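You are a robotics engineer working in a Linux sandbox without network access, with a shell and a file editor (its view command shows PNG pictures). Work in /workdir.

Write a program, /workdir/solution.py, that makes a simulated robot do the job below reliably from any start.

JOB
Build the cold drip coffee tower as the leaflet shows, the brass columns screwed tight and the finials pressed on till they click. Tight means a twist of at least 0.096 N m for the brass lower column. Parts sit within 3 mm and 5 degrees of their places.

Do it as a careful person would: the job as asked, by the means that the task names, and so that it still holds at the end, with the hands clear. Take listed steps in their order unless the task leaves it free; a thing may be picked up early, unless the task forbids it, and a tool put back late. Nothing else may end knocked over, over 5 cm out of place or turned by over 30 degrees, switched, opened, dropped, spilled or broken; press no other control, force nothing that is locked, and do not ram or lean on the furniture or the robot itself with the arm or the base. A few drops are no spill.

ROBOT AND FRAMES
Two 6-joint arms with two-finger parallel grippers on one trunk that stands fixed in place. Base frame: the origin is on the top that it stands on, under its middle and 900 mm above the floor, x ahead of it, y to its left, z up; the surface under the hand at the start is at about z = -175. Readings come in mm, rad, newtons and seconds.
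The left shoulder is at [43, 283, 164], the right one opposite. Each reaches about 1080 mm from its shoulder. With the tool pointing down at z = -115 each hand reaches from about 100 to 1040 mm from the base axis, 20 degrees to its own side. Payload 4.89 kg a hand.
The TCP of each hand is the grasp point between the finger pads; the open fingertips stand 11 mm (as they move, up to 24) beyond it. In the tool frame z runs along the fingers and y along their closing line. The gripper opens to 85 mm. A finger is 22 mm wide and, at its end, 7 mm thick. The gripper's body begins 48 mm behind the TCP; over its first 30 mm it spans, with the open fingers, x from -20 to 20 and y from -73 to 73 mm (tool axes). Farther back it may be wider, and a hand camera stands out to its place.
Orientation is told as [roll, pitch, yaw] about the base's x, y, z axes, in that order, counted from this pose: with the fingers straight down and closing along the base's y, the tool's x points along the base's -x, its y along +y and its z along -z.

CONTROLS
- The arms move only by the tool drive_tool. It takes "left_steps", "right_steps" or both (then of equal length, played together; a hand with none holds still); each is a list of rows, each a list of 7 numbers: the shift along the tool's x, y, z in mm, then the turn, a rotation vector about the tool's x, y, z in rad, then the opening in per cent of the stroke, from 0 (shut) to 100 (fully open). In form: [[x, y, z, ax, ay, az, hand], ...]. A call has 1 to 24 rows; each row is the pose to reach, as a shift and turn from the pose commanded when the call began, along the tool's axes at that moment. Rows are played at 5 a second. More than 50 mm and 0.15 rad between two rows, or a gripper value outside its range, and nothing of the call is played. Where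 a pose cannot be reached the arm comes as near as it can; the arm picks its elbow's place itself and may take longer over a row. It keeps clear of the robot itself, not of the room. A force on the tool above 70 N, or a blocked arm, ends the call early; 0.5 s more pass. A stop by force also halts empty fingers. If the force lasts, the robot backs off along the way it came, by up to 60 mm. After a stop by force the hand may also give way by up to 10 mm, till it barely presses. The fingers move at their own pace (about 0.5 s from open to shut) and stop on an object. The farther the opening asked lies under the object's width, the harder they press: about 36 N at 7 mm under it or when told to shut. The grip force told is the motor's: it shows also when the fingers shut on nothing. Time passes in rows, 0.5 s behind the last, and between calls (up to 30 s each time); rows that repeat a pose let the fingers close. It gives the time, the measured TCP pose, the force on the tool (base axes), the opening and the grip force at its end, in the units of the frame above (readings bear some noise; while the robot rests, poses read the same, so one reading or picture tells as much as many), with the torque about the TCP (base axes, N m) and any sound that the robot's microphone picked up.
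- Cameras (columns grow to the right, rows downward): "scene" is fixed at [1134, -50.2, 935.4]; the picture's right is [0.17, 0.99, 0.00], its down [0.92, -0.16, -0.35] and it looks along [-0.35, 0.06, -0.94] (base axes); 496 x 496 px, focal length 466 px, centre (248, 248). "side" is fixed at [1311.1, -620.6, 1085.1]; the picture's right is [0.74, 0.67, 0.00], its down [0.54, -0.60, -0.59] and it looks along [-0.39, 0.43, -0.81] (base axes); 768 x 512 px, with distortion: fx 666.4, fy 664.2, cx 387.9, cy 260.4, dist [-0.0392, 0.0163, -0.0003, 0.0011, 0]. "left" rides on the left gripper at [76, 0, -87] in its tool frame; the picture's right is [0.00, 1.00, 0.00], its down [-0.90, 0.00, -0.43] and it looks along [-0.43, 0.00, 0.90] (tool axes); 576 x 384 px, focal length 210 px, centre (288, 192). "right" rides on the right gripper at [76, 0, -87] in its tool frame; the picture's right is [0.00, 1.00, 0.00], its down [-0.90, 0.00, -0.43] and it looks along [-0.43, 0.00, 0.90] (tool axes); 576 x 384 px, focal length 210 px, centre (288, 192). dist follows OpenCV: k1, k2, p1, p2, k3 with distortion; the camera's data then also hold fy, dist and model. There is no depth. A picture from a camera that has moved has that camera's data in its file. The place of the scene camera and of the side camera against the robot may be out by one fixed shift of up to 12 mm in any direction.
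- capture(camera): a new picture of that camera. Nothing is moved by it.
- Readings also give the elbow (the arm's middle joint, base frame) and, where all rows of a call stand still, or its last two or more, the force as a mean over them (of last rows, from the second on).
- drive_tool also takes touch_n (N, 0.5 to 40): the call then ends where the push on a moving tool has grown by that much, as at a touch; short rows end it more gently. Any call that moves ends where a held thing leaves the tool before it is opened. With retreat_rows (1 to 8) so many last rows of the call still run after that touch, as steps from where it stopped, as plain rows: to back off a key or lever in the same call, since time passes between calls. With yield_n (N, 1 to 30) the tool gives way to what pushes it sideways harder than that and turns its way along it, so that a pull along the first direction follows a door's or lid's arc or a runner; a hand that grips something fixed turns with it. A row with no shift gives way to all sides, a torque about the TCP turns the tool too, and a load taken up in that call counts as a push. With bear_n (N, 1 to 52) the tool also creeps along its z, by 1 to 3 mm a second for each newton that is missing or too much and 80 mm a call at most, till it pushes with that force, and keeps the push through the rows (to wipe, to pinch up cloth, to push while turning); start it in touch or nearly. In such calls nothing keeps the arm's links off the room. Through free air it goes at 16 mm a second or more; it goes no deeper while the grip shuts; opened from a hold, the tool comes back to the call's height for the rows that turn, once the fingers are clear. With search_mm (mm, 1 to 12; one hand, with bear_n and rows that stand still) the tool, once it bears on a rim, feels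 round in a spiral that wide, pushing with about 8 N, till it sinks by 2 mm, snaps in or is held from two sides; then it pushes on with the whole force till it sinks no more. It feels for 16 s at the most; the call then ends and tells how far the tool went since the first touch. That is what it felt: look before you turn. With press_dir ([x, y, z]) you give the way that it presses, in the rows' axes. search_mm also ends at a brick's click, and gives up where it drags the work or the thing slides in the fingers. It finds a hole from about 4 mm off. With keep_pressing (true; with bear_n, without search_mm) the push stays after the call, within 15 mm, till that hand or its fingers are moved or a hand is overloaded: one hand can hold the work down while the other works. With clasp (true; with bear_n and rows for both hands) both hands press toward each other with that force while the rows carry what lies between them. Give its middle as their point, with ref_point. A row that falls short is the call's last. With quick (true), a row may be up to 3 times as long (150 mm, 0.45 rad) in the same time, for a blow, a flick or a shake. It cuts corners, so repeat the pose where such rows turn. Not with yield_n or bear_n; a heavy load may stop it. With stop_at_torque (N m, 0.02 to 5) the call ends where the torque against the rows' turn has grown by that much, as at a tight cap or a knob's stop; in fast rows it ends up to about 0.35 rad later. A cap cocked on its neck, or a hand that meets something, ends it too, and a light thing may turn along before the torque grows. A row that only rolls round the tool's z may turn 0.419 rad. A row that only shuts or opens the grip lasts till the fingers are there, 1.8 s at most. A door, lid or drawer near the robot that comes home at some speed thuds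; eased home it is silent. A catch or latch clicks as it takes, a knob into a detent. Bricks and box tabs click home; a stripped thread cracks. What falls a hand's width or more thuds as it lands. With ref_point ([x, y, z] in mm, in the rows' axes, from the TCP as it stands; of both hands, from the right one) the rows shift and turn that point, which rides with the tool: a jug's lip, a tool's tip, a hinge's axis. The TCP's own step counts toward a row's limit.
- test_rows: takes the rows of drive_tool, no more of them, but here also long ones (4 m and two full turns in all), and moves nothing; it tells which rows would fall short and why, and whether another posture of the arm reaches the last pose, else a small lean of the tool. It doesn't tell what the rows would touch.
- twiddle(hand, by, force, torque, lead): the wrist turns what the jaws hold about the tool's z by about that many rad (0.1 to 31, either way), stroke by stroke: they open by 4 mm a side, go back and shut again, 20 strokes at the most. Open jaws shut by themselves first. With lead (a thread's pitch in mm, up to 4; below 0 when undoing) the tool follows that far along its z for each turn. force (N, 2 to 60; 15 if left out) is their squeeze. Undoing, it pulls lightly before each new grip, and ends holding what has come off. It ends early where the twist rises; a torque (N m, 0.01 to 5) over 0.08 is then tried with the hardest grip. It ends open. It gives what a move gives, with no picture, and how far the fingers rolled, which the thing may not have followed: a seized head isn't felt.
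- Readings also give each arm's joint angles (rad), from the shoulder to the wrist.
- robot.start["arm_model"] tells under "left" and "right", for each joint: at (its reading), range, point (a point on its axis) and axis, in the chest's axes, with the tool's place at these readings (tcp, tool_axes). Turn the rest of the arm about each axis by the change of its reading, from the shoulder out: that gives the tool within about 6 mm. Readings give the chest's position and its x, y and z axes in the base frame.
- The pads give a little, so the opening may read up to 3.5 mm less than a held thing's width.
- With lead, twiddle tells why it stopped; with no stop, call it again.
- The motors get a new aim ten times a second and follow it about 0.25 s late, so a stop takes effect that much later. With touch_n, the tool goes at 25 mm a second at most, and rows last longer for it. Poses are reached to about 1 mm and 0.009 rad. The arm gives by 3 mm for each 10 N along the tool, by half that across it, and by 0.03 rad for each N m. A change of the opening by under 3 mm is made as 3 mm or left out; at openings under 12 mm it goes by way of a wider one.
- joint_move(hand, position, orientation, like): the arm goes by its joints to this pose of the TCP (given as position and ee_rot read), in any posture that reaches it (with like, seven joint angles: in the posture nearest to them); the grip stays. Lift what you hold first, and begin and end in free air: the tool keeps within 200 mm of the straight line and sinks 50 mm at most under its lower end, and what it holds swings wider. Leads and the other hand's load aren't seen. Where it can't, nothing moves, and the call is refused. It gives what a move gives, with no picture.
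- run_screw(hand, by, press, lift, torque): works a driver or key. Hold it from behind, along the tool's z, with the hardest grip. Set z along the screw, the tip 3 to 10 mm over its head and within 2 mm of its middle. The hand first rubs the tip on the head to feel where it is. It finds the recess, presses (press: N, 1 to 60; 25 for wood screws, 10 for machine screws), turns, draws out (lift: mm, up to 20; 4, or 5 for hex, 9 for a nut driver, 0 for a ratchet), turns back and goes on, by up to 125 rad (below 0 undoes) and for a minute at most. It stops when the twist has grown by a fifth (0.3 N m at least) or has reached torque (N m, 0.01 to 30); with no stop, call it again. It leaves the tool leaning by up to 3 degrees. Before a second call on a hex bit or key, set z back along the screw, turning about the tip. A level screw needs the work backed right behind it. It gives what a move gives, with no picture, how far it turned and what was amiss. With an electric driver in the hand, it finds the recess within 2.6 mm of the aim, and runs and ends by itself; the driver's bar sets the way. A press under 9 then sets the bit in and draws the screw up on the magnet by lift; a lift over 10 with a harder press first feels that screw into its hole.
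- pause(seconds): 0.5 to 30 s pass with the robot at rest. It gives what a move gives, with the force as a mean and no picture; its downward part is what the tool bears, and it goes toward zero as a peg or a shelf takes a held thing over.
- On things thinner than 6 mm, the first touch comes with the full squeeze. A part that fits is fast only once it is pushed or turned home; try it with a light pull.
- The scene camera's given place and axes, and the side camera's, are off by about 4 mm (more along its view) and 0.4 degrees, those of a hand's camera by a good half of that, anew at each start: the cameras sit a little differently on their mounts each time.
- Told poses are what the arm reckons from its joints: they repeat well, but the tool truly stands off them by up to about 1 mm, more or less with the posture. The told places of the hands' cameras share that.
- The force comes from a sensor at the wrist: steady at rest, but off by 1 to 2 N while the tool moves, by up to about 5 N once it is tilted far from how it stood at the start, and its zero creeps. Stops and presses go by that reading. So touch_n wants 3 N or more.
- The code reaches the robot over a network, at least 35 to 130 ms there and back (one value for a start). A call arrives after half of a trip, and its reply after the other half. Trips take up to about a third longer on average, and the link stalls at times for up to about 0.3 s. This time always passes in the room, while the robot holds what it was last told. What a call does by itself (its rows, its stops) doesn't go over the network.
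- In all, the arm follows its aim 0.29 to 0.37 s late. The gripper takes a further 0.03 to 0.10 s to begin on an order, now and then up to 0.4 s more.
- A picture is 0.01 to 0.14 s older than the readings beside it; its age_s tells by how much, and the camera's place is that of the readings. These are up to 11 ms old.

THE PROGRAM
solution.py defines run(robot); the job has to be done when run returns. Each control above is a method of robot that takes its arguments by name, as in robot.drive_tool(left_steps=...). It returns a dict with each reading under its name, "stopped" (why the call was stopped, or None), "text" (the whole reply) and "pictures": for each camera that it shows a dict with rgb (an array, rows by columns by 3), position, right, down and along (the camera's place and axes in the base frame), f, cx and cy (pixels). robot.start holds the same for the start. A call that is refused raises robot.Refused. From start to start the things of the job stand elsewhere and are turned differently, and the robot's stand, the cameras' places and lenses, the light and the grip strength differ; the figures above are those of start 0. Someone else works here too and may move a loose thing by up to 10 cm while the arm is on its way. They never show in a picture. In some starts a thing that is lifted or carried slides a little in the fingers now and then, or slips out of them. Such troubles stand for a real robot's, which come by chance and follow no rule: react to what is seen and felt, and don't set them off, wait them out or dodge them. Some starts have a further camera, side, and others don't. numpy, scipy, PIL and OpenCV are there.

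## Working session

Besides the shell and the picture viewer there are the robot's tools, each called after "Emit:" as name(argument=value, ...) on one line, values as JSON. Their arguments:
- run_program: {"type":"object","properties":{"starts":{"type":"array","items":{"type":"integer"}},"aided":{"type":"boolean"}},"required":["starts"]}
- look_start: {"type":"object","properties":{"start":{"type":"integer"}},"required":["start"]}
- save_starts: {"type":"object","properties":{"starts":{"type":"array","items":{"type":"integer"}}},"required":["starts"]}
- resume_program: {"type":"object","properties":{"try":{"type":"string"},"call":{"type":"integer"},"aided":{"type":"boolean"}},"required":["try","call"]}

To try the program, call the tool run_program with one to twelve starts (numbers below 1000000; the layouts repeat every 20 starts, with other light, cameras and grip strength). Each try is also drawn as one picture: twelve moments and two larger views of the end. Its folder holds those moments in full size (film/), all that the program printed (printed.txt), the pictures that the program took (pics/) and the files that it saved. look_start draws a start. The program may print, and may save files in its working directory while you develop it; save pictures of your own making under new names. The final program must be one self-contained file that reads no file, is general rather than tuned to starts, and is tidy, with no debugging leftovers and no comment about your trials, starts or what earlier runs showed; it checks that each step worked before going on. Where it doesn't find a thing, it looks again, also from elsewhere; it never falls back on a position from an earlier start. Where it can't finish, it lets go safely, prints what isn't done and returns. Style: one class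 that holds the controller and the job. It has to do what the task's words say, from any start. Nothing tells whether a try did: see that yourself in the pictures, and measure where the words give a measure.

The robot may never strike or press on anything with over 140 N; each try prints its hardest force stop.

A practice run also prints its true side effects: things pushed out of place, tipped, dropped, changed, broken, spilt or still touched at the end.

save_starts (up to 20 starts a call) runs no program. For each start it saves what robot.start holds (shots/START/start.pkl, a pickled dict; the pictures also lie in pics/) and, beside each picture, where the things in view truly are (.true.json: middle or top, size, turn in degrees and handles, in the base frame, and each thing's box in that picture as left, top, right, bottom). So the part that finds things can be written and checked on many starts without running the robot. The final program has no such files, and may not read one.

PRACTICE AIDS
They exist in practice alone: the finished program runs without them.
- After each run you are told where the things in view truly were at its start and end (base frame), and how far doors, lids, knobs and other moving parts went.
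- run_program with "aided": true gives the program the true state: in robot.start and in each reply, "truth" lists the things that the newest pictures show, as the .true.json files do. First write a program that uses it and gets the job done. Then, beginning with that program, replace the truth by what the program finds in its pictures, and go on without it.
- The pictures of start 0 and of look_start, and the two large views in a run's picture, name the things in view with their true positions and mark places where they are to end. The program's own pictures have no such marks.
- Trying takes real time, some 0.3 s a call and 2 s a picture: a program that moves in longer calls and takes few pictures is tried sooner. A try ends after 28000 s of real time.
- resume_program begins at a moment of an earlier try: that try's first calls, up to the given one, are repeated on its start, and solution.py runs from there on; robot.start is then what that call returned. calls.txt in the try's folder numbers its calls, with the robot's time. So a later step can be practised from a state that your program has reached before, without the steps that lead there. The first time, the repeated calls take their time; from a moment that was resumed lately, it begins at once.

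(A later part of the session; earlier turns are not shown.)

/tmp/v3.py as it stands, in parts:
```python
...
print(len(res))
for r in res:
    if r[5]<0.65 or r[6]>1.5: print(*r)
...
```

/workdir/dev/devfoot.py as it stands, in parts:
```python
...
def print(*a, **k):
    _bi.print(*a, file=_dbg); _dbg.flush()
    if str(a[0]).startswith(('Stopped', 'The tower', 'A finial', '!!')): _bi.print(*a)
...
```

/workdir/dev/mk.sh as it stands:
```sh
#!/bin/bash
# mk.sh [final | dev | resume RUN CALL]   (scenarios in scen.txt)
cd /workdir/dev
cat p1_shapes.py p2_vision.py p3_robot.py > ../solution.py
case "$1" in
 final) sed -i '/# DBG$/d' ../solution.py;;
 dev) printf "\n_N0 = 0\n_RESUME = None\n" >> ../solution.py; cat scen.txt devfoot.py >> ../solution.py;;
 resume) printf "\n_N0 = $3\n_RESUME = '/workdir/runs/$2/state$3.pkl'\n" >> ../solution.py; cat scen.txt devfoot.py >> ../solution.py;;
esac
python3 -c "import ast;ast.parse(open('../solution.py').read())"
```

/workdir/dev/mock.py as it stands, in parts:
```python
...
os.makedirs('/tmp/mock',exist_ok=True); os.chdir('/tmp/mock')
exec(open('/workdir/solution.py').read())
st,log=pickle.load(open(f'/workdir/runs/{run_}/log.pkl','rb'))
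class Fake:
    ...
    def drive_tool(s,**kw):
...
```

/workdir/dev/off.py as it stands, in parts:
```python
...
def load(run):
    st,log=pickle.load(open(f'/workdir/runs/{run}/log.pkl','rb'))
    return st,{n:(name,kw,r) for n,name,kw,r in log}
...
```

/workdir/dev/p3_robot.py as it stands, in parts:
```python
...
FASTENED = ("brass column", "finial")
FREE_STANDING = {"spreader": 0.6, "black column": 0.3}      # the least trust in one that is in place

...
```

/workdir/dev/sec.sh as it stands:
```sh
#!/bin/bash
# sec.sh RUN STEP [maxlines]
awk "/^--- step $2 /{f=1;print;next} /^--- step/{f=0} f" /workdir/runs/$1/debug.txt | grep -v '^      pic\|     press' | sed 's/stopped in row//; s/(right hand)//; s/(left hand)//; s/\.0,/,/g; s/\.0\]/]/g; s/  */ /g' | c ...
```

```bash
cd /workdir; dev/sec.sh 026_start200 10 40;  awk '/^--- step 9 /{c++} c==1&&/^--- step 11/{exit} c>=1' runs/026_start200/debug.txt | grep -v '^      pic' | cut -c1-190 | head -50; python3 - <<'EOF'
import pickle
st,log=pickle.load(open('/workdir/runs/026_start200/log.pkl','rb'))
last=None
for n,name,kw,r in log:
    s=[(t['centre'],t['yaw'],t['tilt']) for t in r.get('truth',[]) if 'spreader' in t['name'] or 'cup' in t['name']]
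    if s and s!=last and 195<n<235: print(n,name,r.get('t'),r.get('right_position'),s,r.get('heard') or ''); last=s
EOF
```

```text
--- step 10 black column call 205 t 607.9 real 70 cpu 14
 -- attempt 1 call 205
take black column [ 674.4 -255.4 -170. ] 0.92 yaw 0.0 lean 0 room 10.0 cost 0.0 None
 width 18.0 None
 held [ 0.4 -0.1 71.7] was [ 0.8 0. 71.7] tilt [0. 0. 0.] 0.92 
carry black column yaw 0.26 room 12.0
 held [ 0.6 -0.1 71.8] was [ 0.4 -0.1 71.7] tilt [-0. 0.1 0. ] 0.87 
 tower [0.2 0.2 0. ] -0.001 0.65
 part brass column [ 708.1 -3.1 -154. ] [-0.7 -0.5] -0.003 0.9
 touch None [ 0.8 -0.3 0.9] [-0.9, 1, 0.2]
 #218 drive_tool ['heard: thud']
 tower [-0.2 0.2 0. ] 0.001 0.59
 part black column [708.9 -2.9 -51. ] [1. 0.] 0.001 0.89
 check spreader [-0.9 1.5 -0. ] 0.12
!! fallen 9 spreader
 check black column [-0. 0. 0.] 0.8
--- step 9 spreader call 221 t 632.9 real 103 cpu 15
 -- attempt 1 call 221
  examined spreader [670.2 -48.1 -12.1] tilt 169.4 az 132 bottom -24.5 trust 0.11 5 views
  hunches [([636.0, -267.0, -157.0], 147, 0.62, 27), ([635.0, -266.0, -158.0], 180, 0.49, 21)]
  examined spreader [ 635.7 -274.1 -157.5] tilt 145.3 az -20 bottom -170.8 trust 0.81 5 views
take spreader [ 629.9 -271.9 -148.1] 0.77 yaw -0.35 lean 26 room 2.3 cost 23.3 None
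  width 52.8 None
  held [1.  0.1 4.3] was [ 2.  -0.   4.3] tilt [ 0.  -0.1 -0. ] 0.5 
aside [ 469.1 -192.5 -144. ] yaw 1.5 lean 40 part tilt 79.4 room 10.0 cost 26.3
  down [ 0.4 -0.8  3.2] 52.8
 -- attempt 2 call 258
  hunches [([458.0, -204.0, -158.0], 0, 0.85, 32), ([458.0, -204.0, -158.0], 180, 0.58, 43), ([458.0, -204.0, -157.0], 147, 0.61, 38)]
  examined spreader [ 457.9 -204.2 -162.8] tilt 0.0 az -164 bottom -174.3 trust 0.8 5 views
take spreader [ 457.9 -204.2 -174.3] 0.78 yaw -0.0 lean 0 room 10.0 cost 0.0 None
  width 13.9 None
  held [ 0.5  0.  35.5] was [ 0.8  0.  35.5] tilt [-0.  -0.1  0. ] 0.76 
carry spreader yaw 0.0 room 12.0
  held [ 0.7  0.1 35.1] was [ 0.5  0.  35.5] tilt [-0.   0.1  0. ] 0.86 
  tower [-0.3 -0.3  0. ] 0.001 0.76
  part cup [669.5 -48.  -64.5] [-0.5  0.4] 0.002 0.95
  touch None [0.5 0.2 0.5] [-0.4, -0.3, -0.2]
  tower [0.1 0.1 0. ] 0.0 0.8
  part spreader [669.7 -48.2 -11.5] [-0.2  0.4] 0.0 0.86
!! step 9 spreader took 2 attempts
196 drive_tool 598.5 [670.2, -49.3, 62.0] [([671.0, -48.0, -36.0], 88.0, 0), ([671.0, -49.0, -1.0], 90.0, 0)] 
200 drive_tool 603.1 [670.3, -49.0, 24.0] [([670.0, -48.0, -36.0], 88.0, 0), ([671.0, -48.0, -1.0], 90.0, 0)] 
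202 drive_tool 604.7 [673.2, -43.5, 33.4] [([671.0, -48.0, -36.0], 88.0, 0), ([674.0, -43.0, 8.0], 90.0, 0)] 
203 drive_tool 605.9 [673.2, -43.5, 33.3] [([671.0, -48.0, -36.0], 88.0, 0), ([672.0, -46.0, 2.0], 91.0, 10)] 
217 drive_tool 628.7 [709.3, -3.2, 21.7] [([670.0, -47.0, -36.0], 59.0, 0), ([641.0, -113.0, -73.0], -71.0, 70)] 
218 drive_tool 629.8 [709.3, -3.2, 21.7] [([670.0, -47.0, -36.0], 59.0, 0), ([636.0, -273.0, -158.0], 40.0, 146)] thud
```

```bash
cd /workdir; cat > /tmp/exp_tpl.py <<'EOF'
import numpy as np
def st(r):
    out={}
    for t in r.get('truth',[]):
        k=t['name'].split()[-1][:4]
        if k in ('spre','cup','disc','shel','colu','base') and abs(t['centre'][1]+30)<120 and 'brass' not in t['name']:
            out[k]=t['centre']+[t['yaw'],t['tilt']]
    return out
def run(robot):
    last=[st(robot.start)]; f=open('exp.txt','w'); rng=np.random.default_rng(2); kicks=[]
    def go(tag,d,op,n=1,**kw):
        r=robot.drive_tool(right_steps=[[*(np.array(d)*(k+1)/n).tolist(),0,0,0,op] for k in range(n)],**kw)
        s=st(r); ch={k:np.subtract(s[k],last[0][k]).tolist() for k in s if k in last[0] and k!='colu' and np.abs(np.subtract(s[k],last[0][k])).max()>1}
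        print(tag,r['t'],r['right_position'],r['right_wrist_force'],s.get('colu'),ch or '',r.get('heard') or '',file=f,flush=True); last[0]=s
        if ch: print(tag,ch,r['right_wrist_force']); kicks.append(tag)
        if len(kicks)>3: raise RuntimeError('enough')
        return r
    try:
#BODY
    except RuntimeError as e: print(e)
EOF
python3 - <<'EOF'
body='''        go('wait',[0,0,0],0,7)
        for depth in (9,14,17,19.3):
            for i in range(12):
                t='%g/%d '%(depth,i)
                d=np.append(rng.normal(0,0.4,2),0)
                go(t+'shift',d,0); go(t+'down',[0,0,depth],0,int(np.ceil(depth/2))); go(t+'wait',[0,0,0],0,14); go(t+'up',[0,0,-depth],0,4); go(t+'back',-d,0)
'''
open('/workdir/solution.py','w').write(open('/tmp/exp_tpl.py').read().replace('#BODY\n',body))
EOF
```

```text
(no output)
```

Emit:
resume_program(try="017_start200", call=206, aided=true)

```text
start 200: the program ran to its end; ended at 1045 s after 241 calls; force stops 0; side effects: ct upper2 is still touched; picture: runs/027_start200/film.png
truly, at the start (base frame, mm): coffee tower base middle [669.0, -48.0, -159.0], turned -40.0 degrees; small coffee carafe middle [641.0, 337.0, -138.0], turned 87.0 degrees; carafe funnel middle [732.0, -371.0, -161.0], turned -78.0 degrees; black upper column middle [675.0, -425.0, -122.0], turned 90.0 degrees; black upper column middle [675.0, -340.0, -122.0], turned 90.0 degrees; black upper column middle [675.0, -255.0, -122.0], turned 90.0 degrees; walnut tower shelf middle [647.0, 197.0, -155.0], turned 87.0 degrees; walnut tower shelf middle [798.0, 298.0, -155.0], turned 87.0 degrees; amber grounds cup middle [716.0, 333.0, -141.0], turned 87.0 degrees; white filter disc middle [820.0, -425.0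, -155.0], turned 90.0 degrees; steel drip spreader middle [820.0, -340.0, -159.0], turned 90.0 degrees; blue water chamber middle [775.0, 159.0, -136.0], turned 87.0 degrees; red drip valve middle [848.0, 155.0, -149.0], turned 87.0 degrees; walnut chamber lid middle [820.0, -255.0, -158.0], turned 90.0 degrees; brass lower column middle [605.0, -425.0, -113.0], turned 90.0 degrees; brass lower column middle [605.0, -340.0, -113.0], turned 90.0 degrees
truly, at the end (base frame, mm): coffee tower base middle [670.0, -48.0, -159.0], turned -40.0 degrees; small coffee carafe middle [670.0, -49.0, -122.0], turned 77.0 degrees; carafe funnel middle [670.0, -48.0, -88.0], turned -95.0 degrees; black upper column middle [675.0, -425.0, -122.0], turned 90.0 degrees; black upper column middle [675.0, -340.0, -122.0], turned 90.0 degrees; black upper column middle [708.0, -3.0, 17.0], turned 104.0 degrees; walnut tower shelf middle [655.0, -45.0, -56.0], turned 80.0 degrees; walnut tower shelf middle [798.0, 298.0, -155.0], turned 87.0 degrees; amber grounds cup middle [670.0, -49.0, -36.0], turned 117.0 degrees; white filter disc middle [669.0, -50.0, -32.0], turned 130.0 degrees; steel drip spreader middle [673.0, -49.0, 2.0], turned 134.0 degrees; blue water chamber middle [775.0, 159.0, -136.0], turned 87.0 degrees; red drip valve middle [848.0, 155.0, -149.0], turned 87.0 degrees; walnut chamber lid middle [820.0, -255.0, -158.0], turned 90.0 degrees; brass lower column middle [690.0, -105.0, -97.0], turned 96.0 degrees; brass lower column middle [611.0, -38.0, -97.0], turned 97.0 degrees
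14/2 down {'cup': [0.0, -1.0, 0.0, 29.0, 0.0], 'spre': [14.0, 1.0, 6.0, 55.0, 2.0]} [-0.7, -0.2, 0.2]
14/2 wait {'spre': [0.0, 0.0, 0.0, 0.0, -2.0]} [-0.8, -0.1, 0.1]
17/11 down {'spre': [-9.0, 1.0, -3.0, -11.0, 15.0]} [0.1, -0.2, 0.3]
```

```bash
cd /workdir; cat > /tmp/k.py <<'EOF'
import pickle,glob,os,numpy as np
for p in sorted(glob.glob('/workdir/runs/0*/log.pkl')):
    run=p.split('/')[-2]
    try: st,log=pickle.load(open(p,'rb'))
    except Exception: continue
    if 'truth' not in st: continue
    seq=[]
    for n,name,kw,r in log:
        T=r.get('truth') or []
        cup=[t for t in T if 'cup' in t['name']]; sh=[t for t in T if 'shelf' in t['name'] and abs(t['centre'][2]+56)<2]
        sp=[t for t in T if 'spreader' in t['name']]
        if cup and sh and abs(cup[0]['centre'][2]+36)<1 and 'yaw' in cup[0]:
            seq.append((n,cup[0]['yaw'],sh[0]['yaw'],sp and abs(sp[0]['centre'][2]+1)<1))
    if len(seq)<20: continue
    seq=seq[4:]
    ch=[(b[0],b[1]-a[1],bool(a[3])) for a,b in zip(seq,seq[1:]) if abs((b[1]-a[1]+180)%360-180)>2]
    print(run,seq[0][1],seq[0][2],'rel',(seq[0][1]-seq[0][2])%120,len(seq),ch or '')
EOF
python3 /tmp/k.py
```

```text
009_start2 89.0 45.0 rel 44.0 200 
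010_start10 92.0 160.0 rel 52.0 237 
010_start11 90.0 113.0 rel 97.0 239 
010_start12 80.0 83.0 rel 117.0 239 
010_start14 86.0 44.0 rel 42.0 239 
010_start3 85.0 105.0 rel 100.0 238 
010_start5 86.0 41.0 rel 45.0 246 
010_start6 89.0 126.0 rel 83.0 240 
010_start7 90.0 174.0 rel 36.0 245 
010_start8 92.0 66.0 rel 26.0 254 
010_start9 95.0 143.0 rel 72.0 245 
011_start104 90.0 106.0 rel 104.0 241 
011_start113 86.0 75.0 rel 11.0 255 
012_start120 87.0 80.0 rel 7.0 251 
012_start121 88.0 97.0 rel 111.0 220 
012_start123 86.0 104.0 rel 102.0 345 
012_start124 30.0 106.0 rel 44.0 378 
012_start125 85.0 41.0 rel 44.0 114 
012_start126 90.0 7.0 rel 83.0 79 
012_start127 85.0 174.0 rel 31.0 279 
012_start128 91.0 66.0 rel 25.0 184 
012_start130 92.0 161.0 rel 51.0 376 
013_start132 80.0 83.0 rel 117.0 734 
013_start133 86.0 74.0 rel 12.0 308 
013_start135 89.0 71.0 rel 18.0 215 
013_start137 88.0 59.0 rel 29.0 115 [(396, 46.0, False)]
013_start138 87.0 36.0 rel 51.0 150 
013_start139 87.0 88.0 rel 119.0 272 
013_start140 87.0 79.0 rel 8.0 297 
013_start141 89.0 98.0 rel 111.0 111 [(313, 18.0, True)]
013_start143 86.0 104.0 rel 102.0 335 
014_start152 80.0 83.0 rel 117.0 334 
014_start153 87.0 74.0 rel 13.0 298 
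014_start154 89.0 44.0 rel 45.0 348 
014_start155 90.0 71.0 rel 19.0 434 
014_start156 66.0 72.0 rel 114.0 294 
014_start158 88.0 36.0 rel 52.0 322 
014_start159 87.0 88.0 rel 119.0 265 
014_start160 88.0 80.0 rel 8.0 346 
014_start162 89.0 45.0 rel 44.0 274 
023_start200 88.0 80.0 rel 8.0 61 
025_start200 88.0 80.0 rel 8.0 54 
026_start200 88.0 80.0 rel 8.0 118 [(217, -29.0, False)]
```

```bash
cd /workdir; grep '^--- step \(9\|10\) ' runs/017_start204/debug.txt; echo "_SCEN = {'resume': {'stop': 11, 9: (3,5.5,0)}}" > dev/scen.txt; N=$(grep '^--- step 9 ' runs/017_start204/debug.txt | awk '{print $6}'); echo $N; dev/mk.sh resume 017_start204 $N
```

```text
--- step 9 spreader call 180 t 583.4 real 857 cpu 32
--- step 10 black column call 196 t 606.6 real 888 cpu 33
180
```

Emit:
resume_program(try="017_start204", call=180, aided=true)

```text
start 204: the program ran to its end; ended at 753 s after 84 calls; force stops 0; side effects: none; picture: runs/028_start204/film.png
truly, at the start (base frame, mm): coffee tower base middle [730.0, -69.0, -159.0], turned 106.0 degrees; small coffee carafe middle [622.0, 329.0, -138.0], turned 91.0 degrees; carafe funnel middle [752.0, -451.0, -161.0], turned 75.0 degrees; black upper column middle [675.0, -425.0, -122.0], turned 90.0 degrees; black upper column middle [675.0, -340.0, -122.0], turned 90.0 degrees; black upper column middle [675.0, -255.0, -122.0], turned 90.0 degrees; walnut tower shelf middle [639.0, 189.0, -155.0], turned 91.0 degrees; walnut tower shelf middle [782.0, 302.0, -155.0], turned 91.0 degrees; amber grounds cup middle [697.0, 330.0, -141.0], turned 91.0 degrees; white filter disc middle [820.0, -425.0, -155.0], turned 90.0 degrees; steel drip spreader middle [820.0, -340.0, -159.0], turned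 90.0 degrees; blue water chamber middle [770.0, 161.0, -136.0], turned 91.0 degrees; red drip valve middle [843.0, 163.0, -149.0], turned 91.0 degrees; walnut chamber lid middle [820.0, -255.0, -158.0], turned 90.0 degrees; brass lower column middle [605.0, -425.0, -113.0], turned 90.0 degrees; brass lower column middle [605.0, -340.0, -113.0], turned 90.0 degrees
truly, at the end (base frame, mm): coffee tower base middle [730.0, -69.0, -159.0], turned 106.0 degrees; small coffee carafe middle [731.0, -70.0, -122.0], turned 110.0 degrees; carafe funnel middle [731.0, -69.0, -88.0], turned 83.0 degrees; black upper column middle [675.0, -425.0, -122.0], turned 90.0 degrees; black upper column middle [773.0, -111.0, -3.0], turned 86.0 degrees; black upper column middle [672.0, -86.0, -3.0], turned 90.0 degrees; walnut tower shelf middle [717.0, -74.0, -56.0], turned 106.0 degrees; walnut tower shelf middle [782.0, 302.0, -155.0], turned 91.0 degrees; amber grounds cup middle [731.0, -70.0, -36.0], turned 90.0 degrees; white filter disc middle [732.0, -70.0, -32.0], turned 90.0 degrees; steel drip spreader middle [731.0, -69.0, -1.0], turned 97.0 degrees; blue water chamber middle [770.0, 161.0, -136.0], turned 91.0 degrees; red drip valve middle [843.0, 163.0, -149.0], turned 91.0 degrees; walnut chamber lid middle [820.0, -255.0, -158.0], turned 90.0 degrees; brass lower column middle [745.0, -11.0, -97.0], turned 96.0 degrees; brass lower column middle [773.0, -111.0, -97.0], turned 96.0 degrees
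!! layout 4 {'stop': 11, 9: (3, 5.5, 0)}
!! misplaced [([732.0, -67.0, 2.0], 12)]
!! fallen 9 spreader
!! Traceback (most recent call last):
  File "solution.py", line 1781, in run
    if b.to_do(): b.fit(b.to_do()[0])
                  ~~~~~^^^^^^^^^^^^^^
  File "solution.py", line 1739, in fit
    if step.number > scen.get('stop', 99): raise RuntimeError('dev stop')
                                           ^^^^^^^^^^^^^^^^^^^^^^^^^^^^^^
RuntimeError: dev stop

!! end call 264 sim 752 real 206 cpu 45
```

```bash
cd /workdir; awk '/^--- step 10 /{f=1} /^--- step 11/{exit} f' runs/028_start204/debug.txt | grep -v '^      pic' | cut -c1-170 | head -50
```

```text
--- step 10 black column call 206 t 634.5 real 65 cpu 16
 -- attempt 1 call 206
take black column [ 675.1 -254.8 -169.9] 0.89 yaw 0.0 lean 0 room 10.0 cost 0.0 None
  width 18.0 None
  held [ 0.5 -0.2 71.5] was [ 0.8 -0.  71.5] tilt [ 0.  -0.1 -0. ] 0.81 
carry black column yaw 0.0 room 12.0
  held [ 0.5 -0.2 71.8] was [ 0.5 -0.2 71.5] tilt [ 0.   0.2 -0. ] 0.81 
  tower [0.3 0.7 0. ] 0.002 0.79
  part brass column [ 672.4  -84.7 -153.9] [-0.6 -0. ] -0.012 0.95
  touch None [0.3 0.  0.6] [0.2, 0.1, -0.4]
  tower [ 0.  -0.4  0. ] -0.0 0.66
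  part black column [672.3 -85.2 -50.9] [-0.2 -0.1] -0.0 0.82
  check spreader [2.  0.8 0. ] 0.57
!! fallen 9 spreader
  check black column [0. 0. 0.] 0.75
--- step 9 spreader call 222 t 661.1 real 96 cpu 17
 -- attempt 1 call 222
  examined spreader [732.4 -66.8   3. ] tilt 12.4 az -119 bottom -13.2 trust 0.77 5 views
take spreader [734.  -64.6  -8.3] 0.81 yaw -0.01 lean 12 room 10.0 cost 0.0 None
  width 13.9 None
  held [ 0.2 -0.  35.2] was [ 0.1  0.  35.2] tilt [-0.   0.1  0. ] 0.65 
carry spreader yaw 0.0 room 12.0
  held [ 0.3  0.  34.9] was [ 0.2 -0.  35.2] tilt [0.  0.6 0. ] 0.76 
  tower [ 0.1 -0.2  0. ] -0.0 0.8
  part cup [731.3 -69.4 -64.4] [ 0.  -0.2] 0.008 0.88
  touch None [-0.4  0.1  0.4] [-0.5, -0.4, -0.6]
  tower [-0.2  0.3  0. ] 0.0 0.76
  part spreader [730.6 -68.4 -11.4] [-0.3  0. ] 0.0 0.89
```

```bash
cd /workdir; sed -i 's/^for r in res:$/S=np.array([r[5:7] for r in res if r[3]=="sprea" and r[5]>0.3]); print(len(S),np.percentile(S,[0,2,10,50,90,98,100],axis=0).T.round(2))\nfor r in []:/' /tmp/v3.py; python3 /tmp/v3.py | tail
```

```text
266
100 [[0.78 0.8  0.81 0.84 0.89 0.91 0.93]
 [0.   0.   0.1  0.2  0.51 0.7  0.8 ]]
```

```bash
cd /workdir; sed -i 's/{"spreader": 0.6, /{"spreader": 0.7, /' dev/p3_robot.py; echo "_SCEN = {}" > dev/scen.txt; dev/mk.sh dev; grep -n FREE_STANDING solution.py
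```

```text
900:FREE_STANDING = {"spreader": 0.7, "black column": 0.3}      # the least trust in one that is in place
1606:            if item.kind in FREE_STANDING and in_sight(view, item, others) > 0.3:
1609:                if seen.trust < FREE_STANDING[item.kind]:
```

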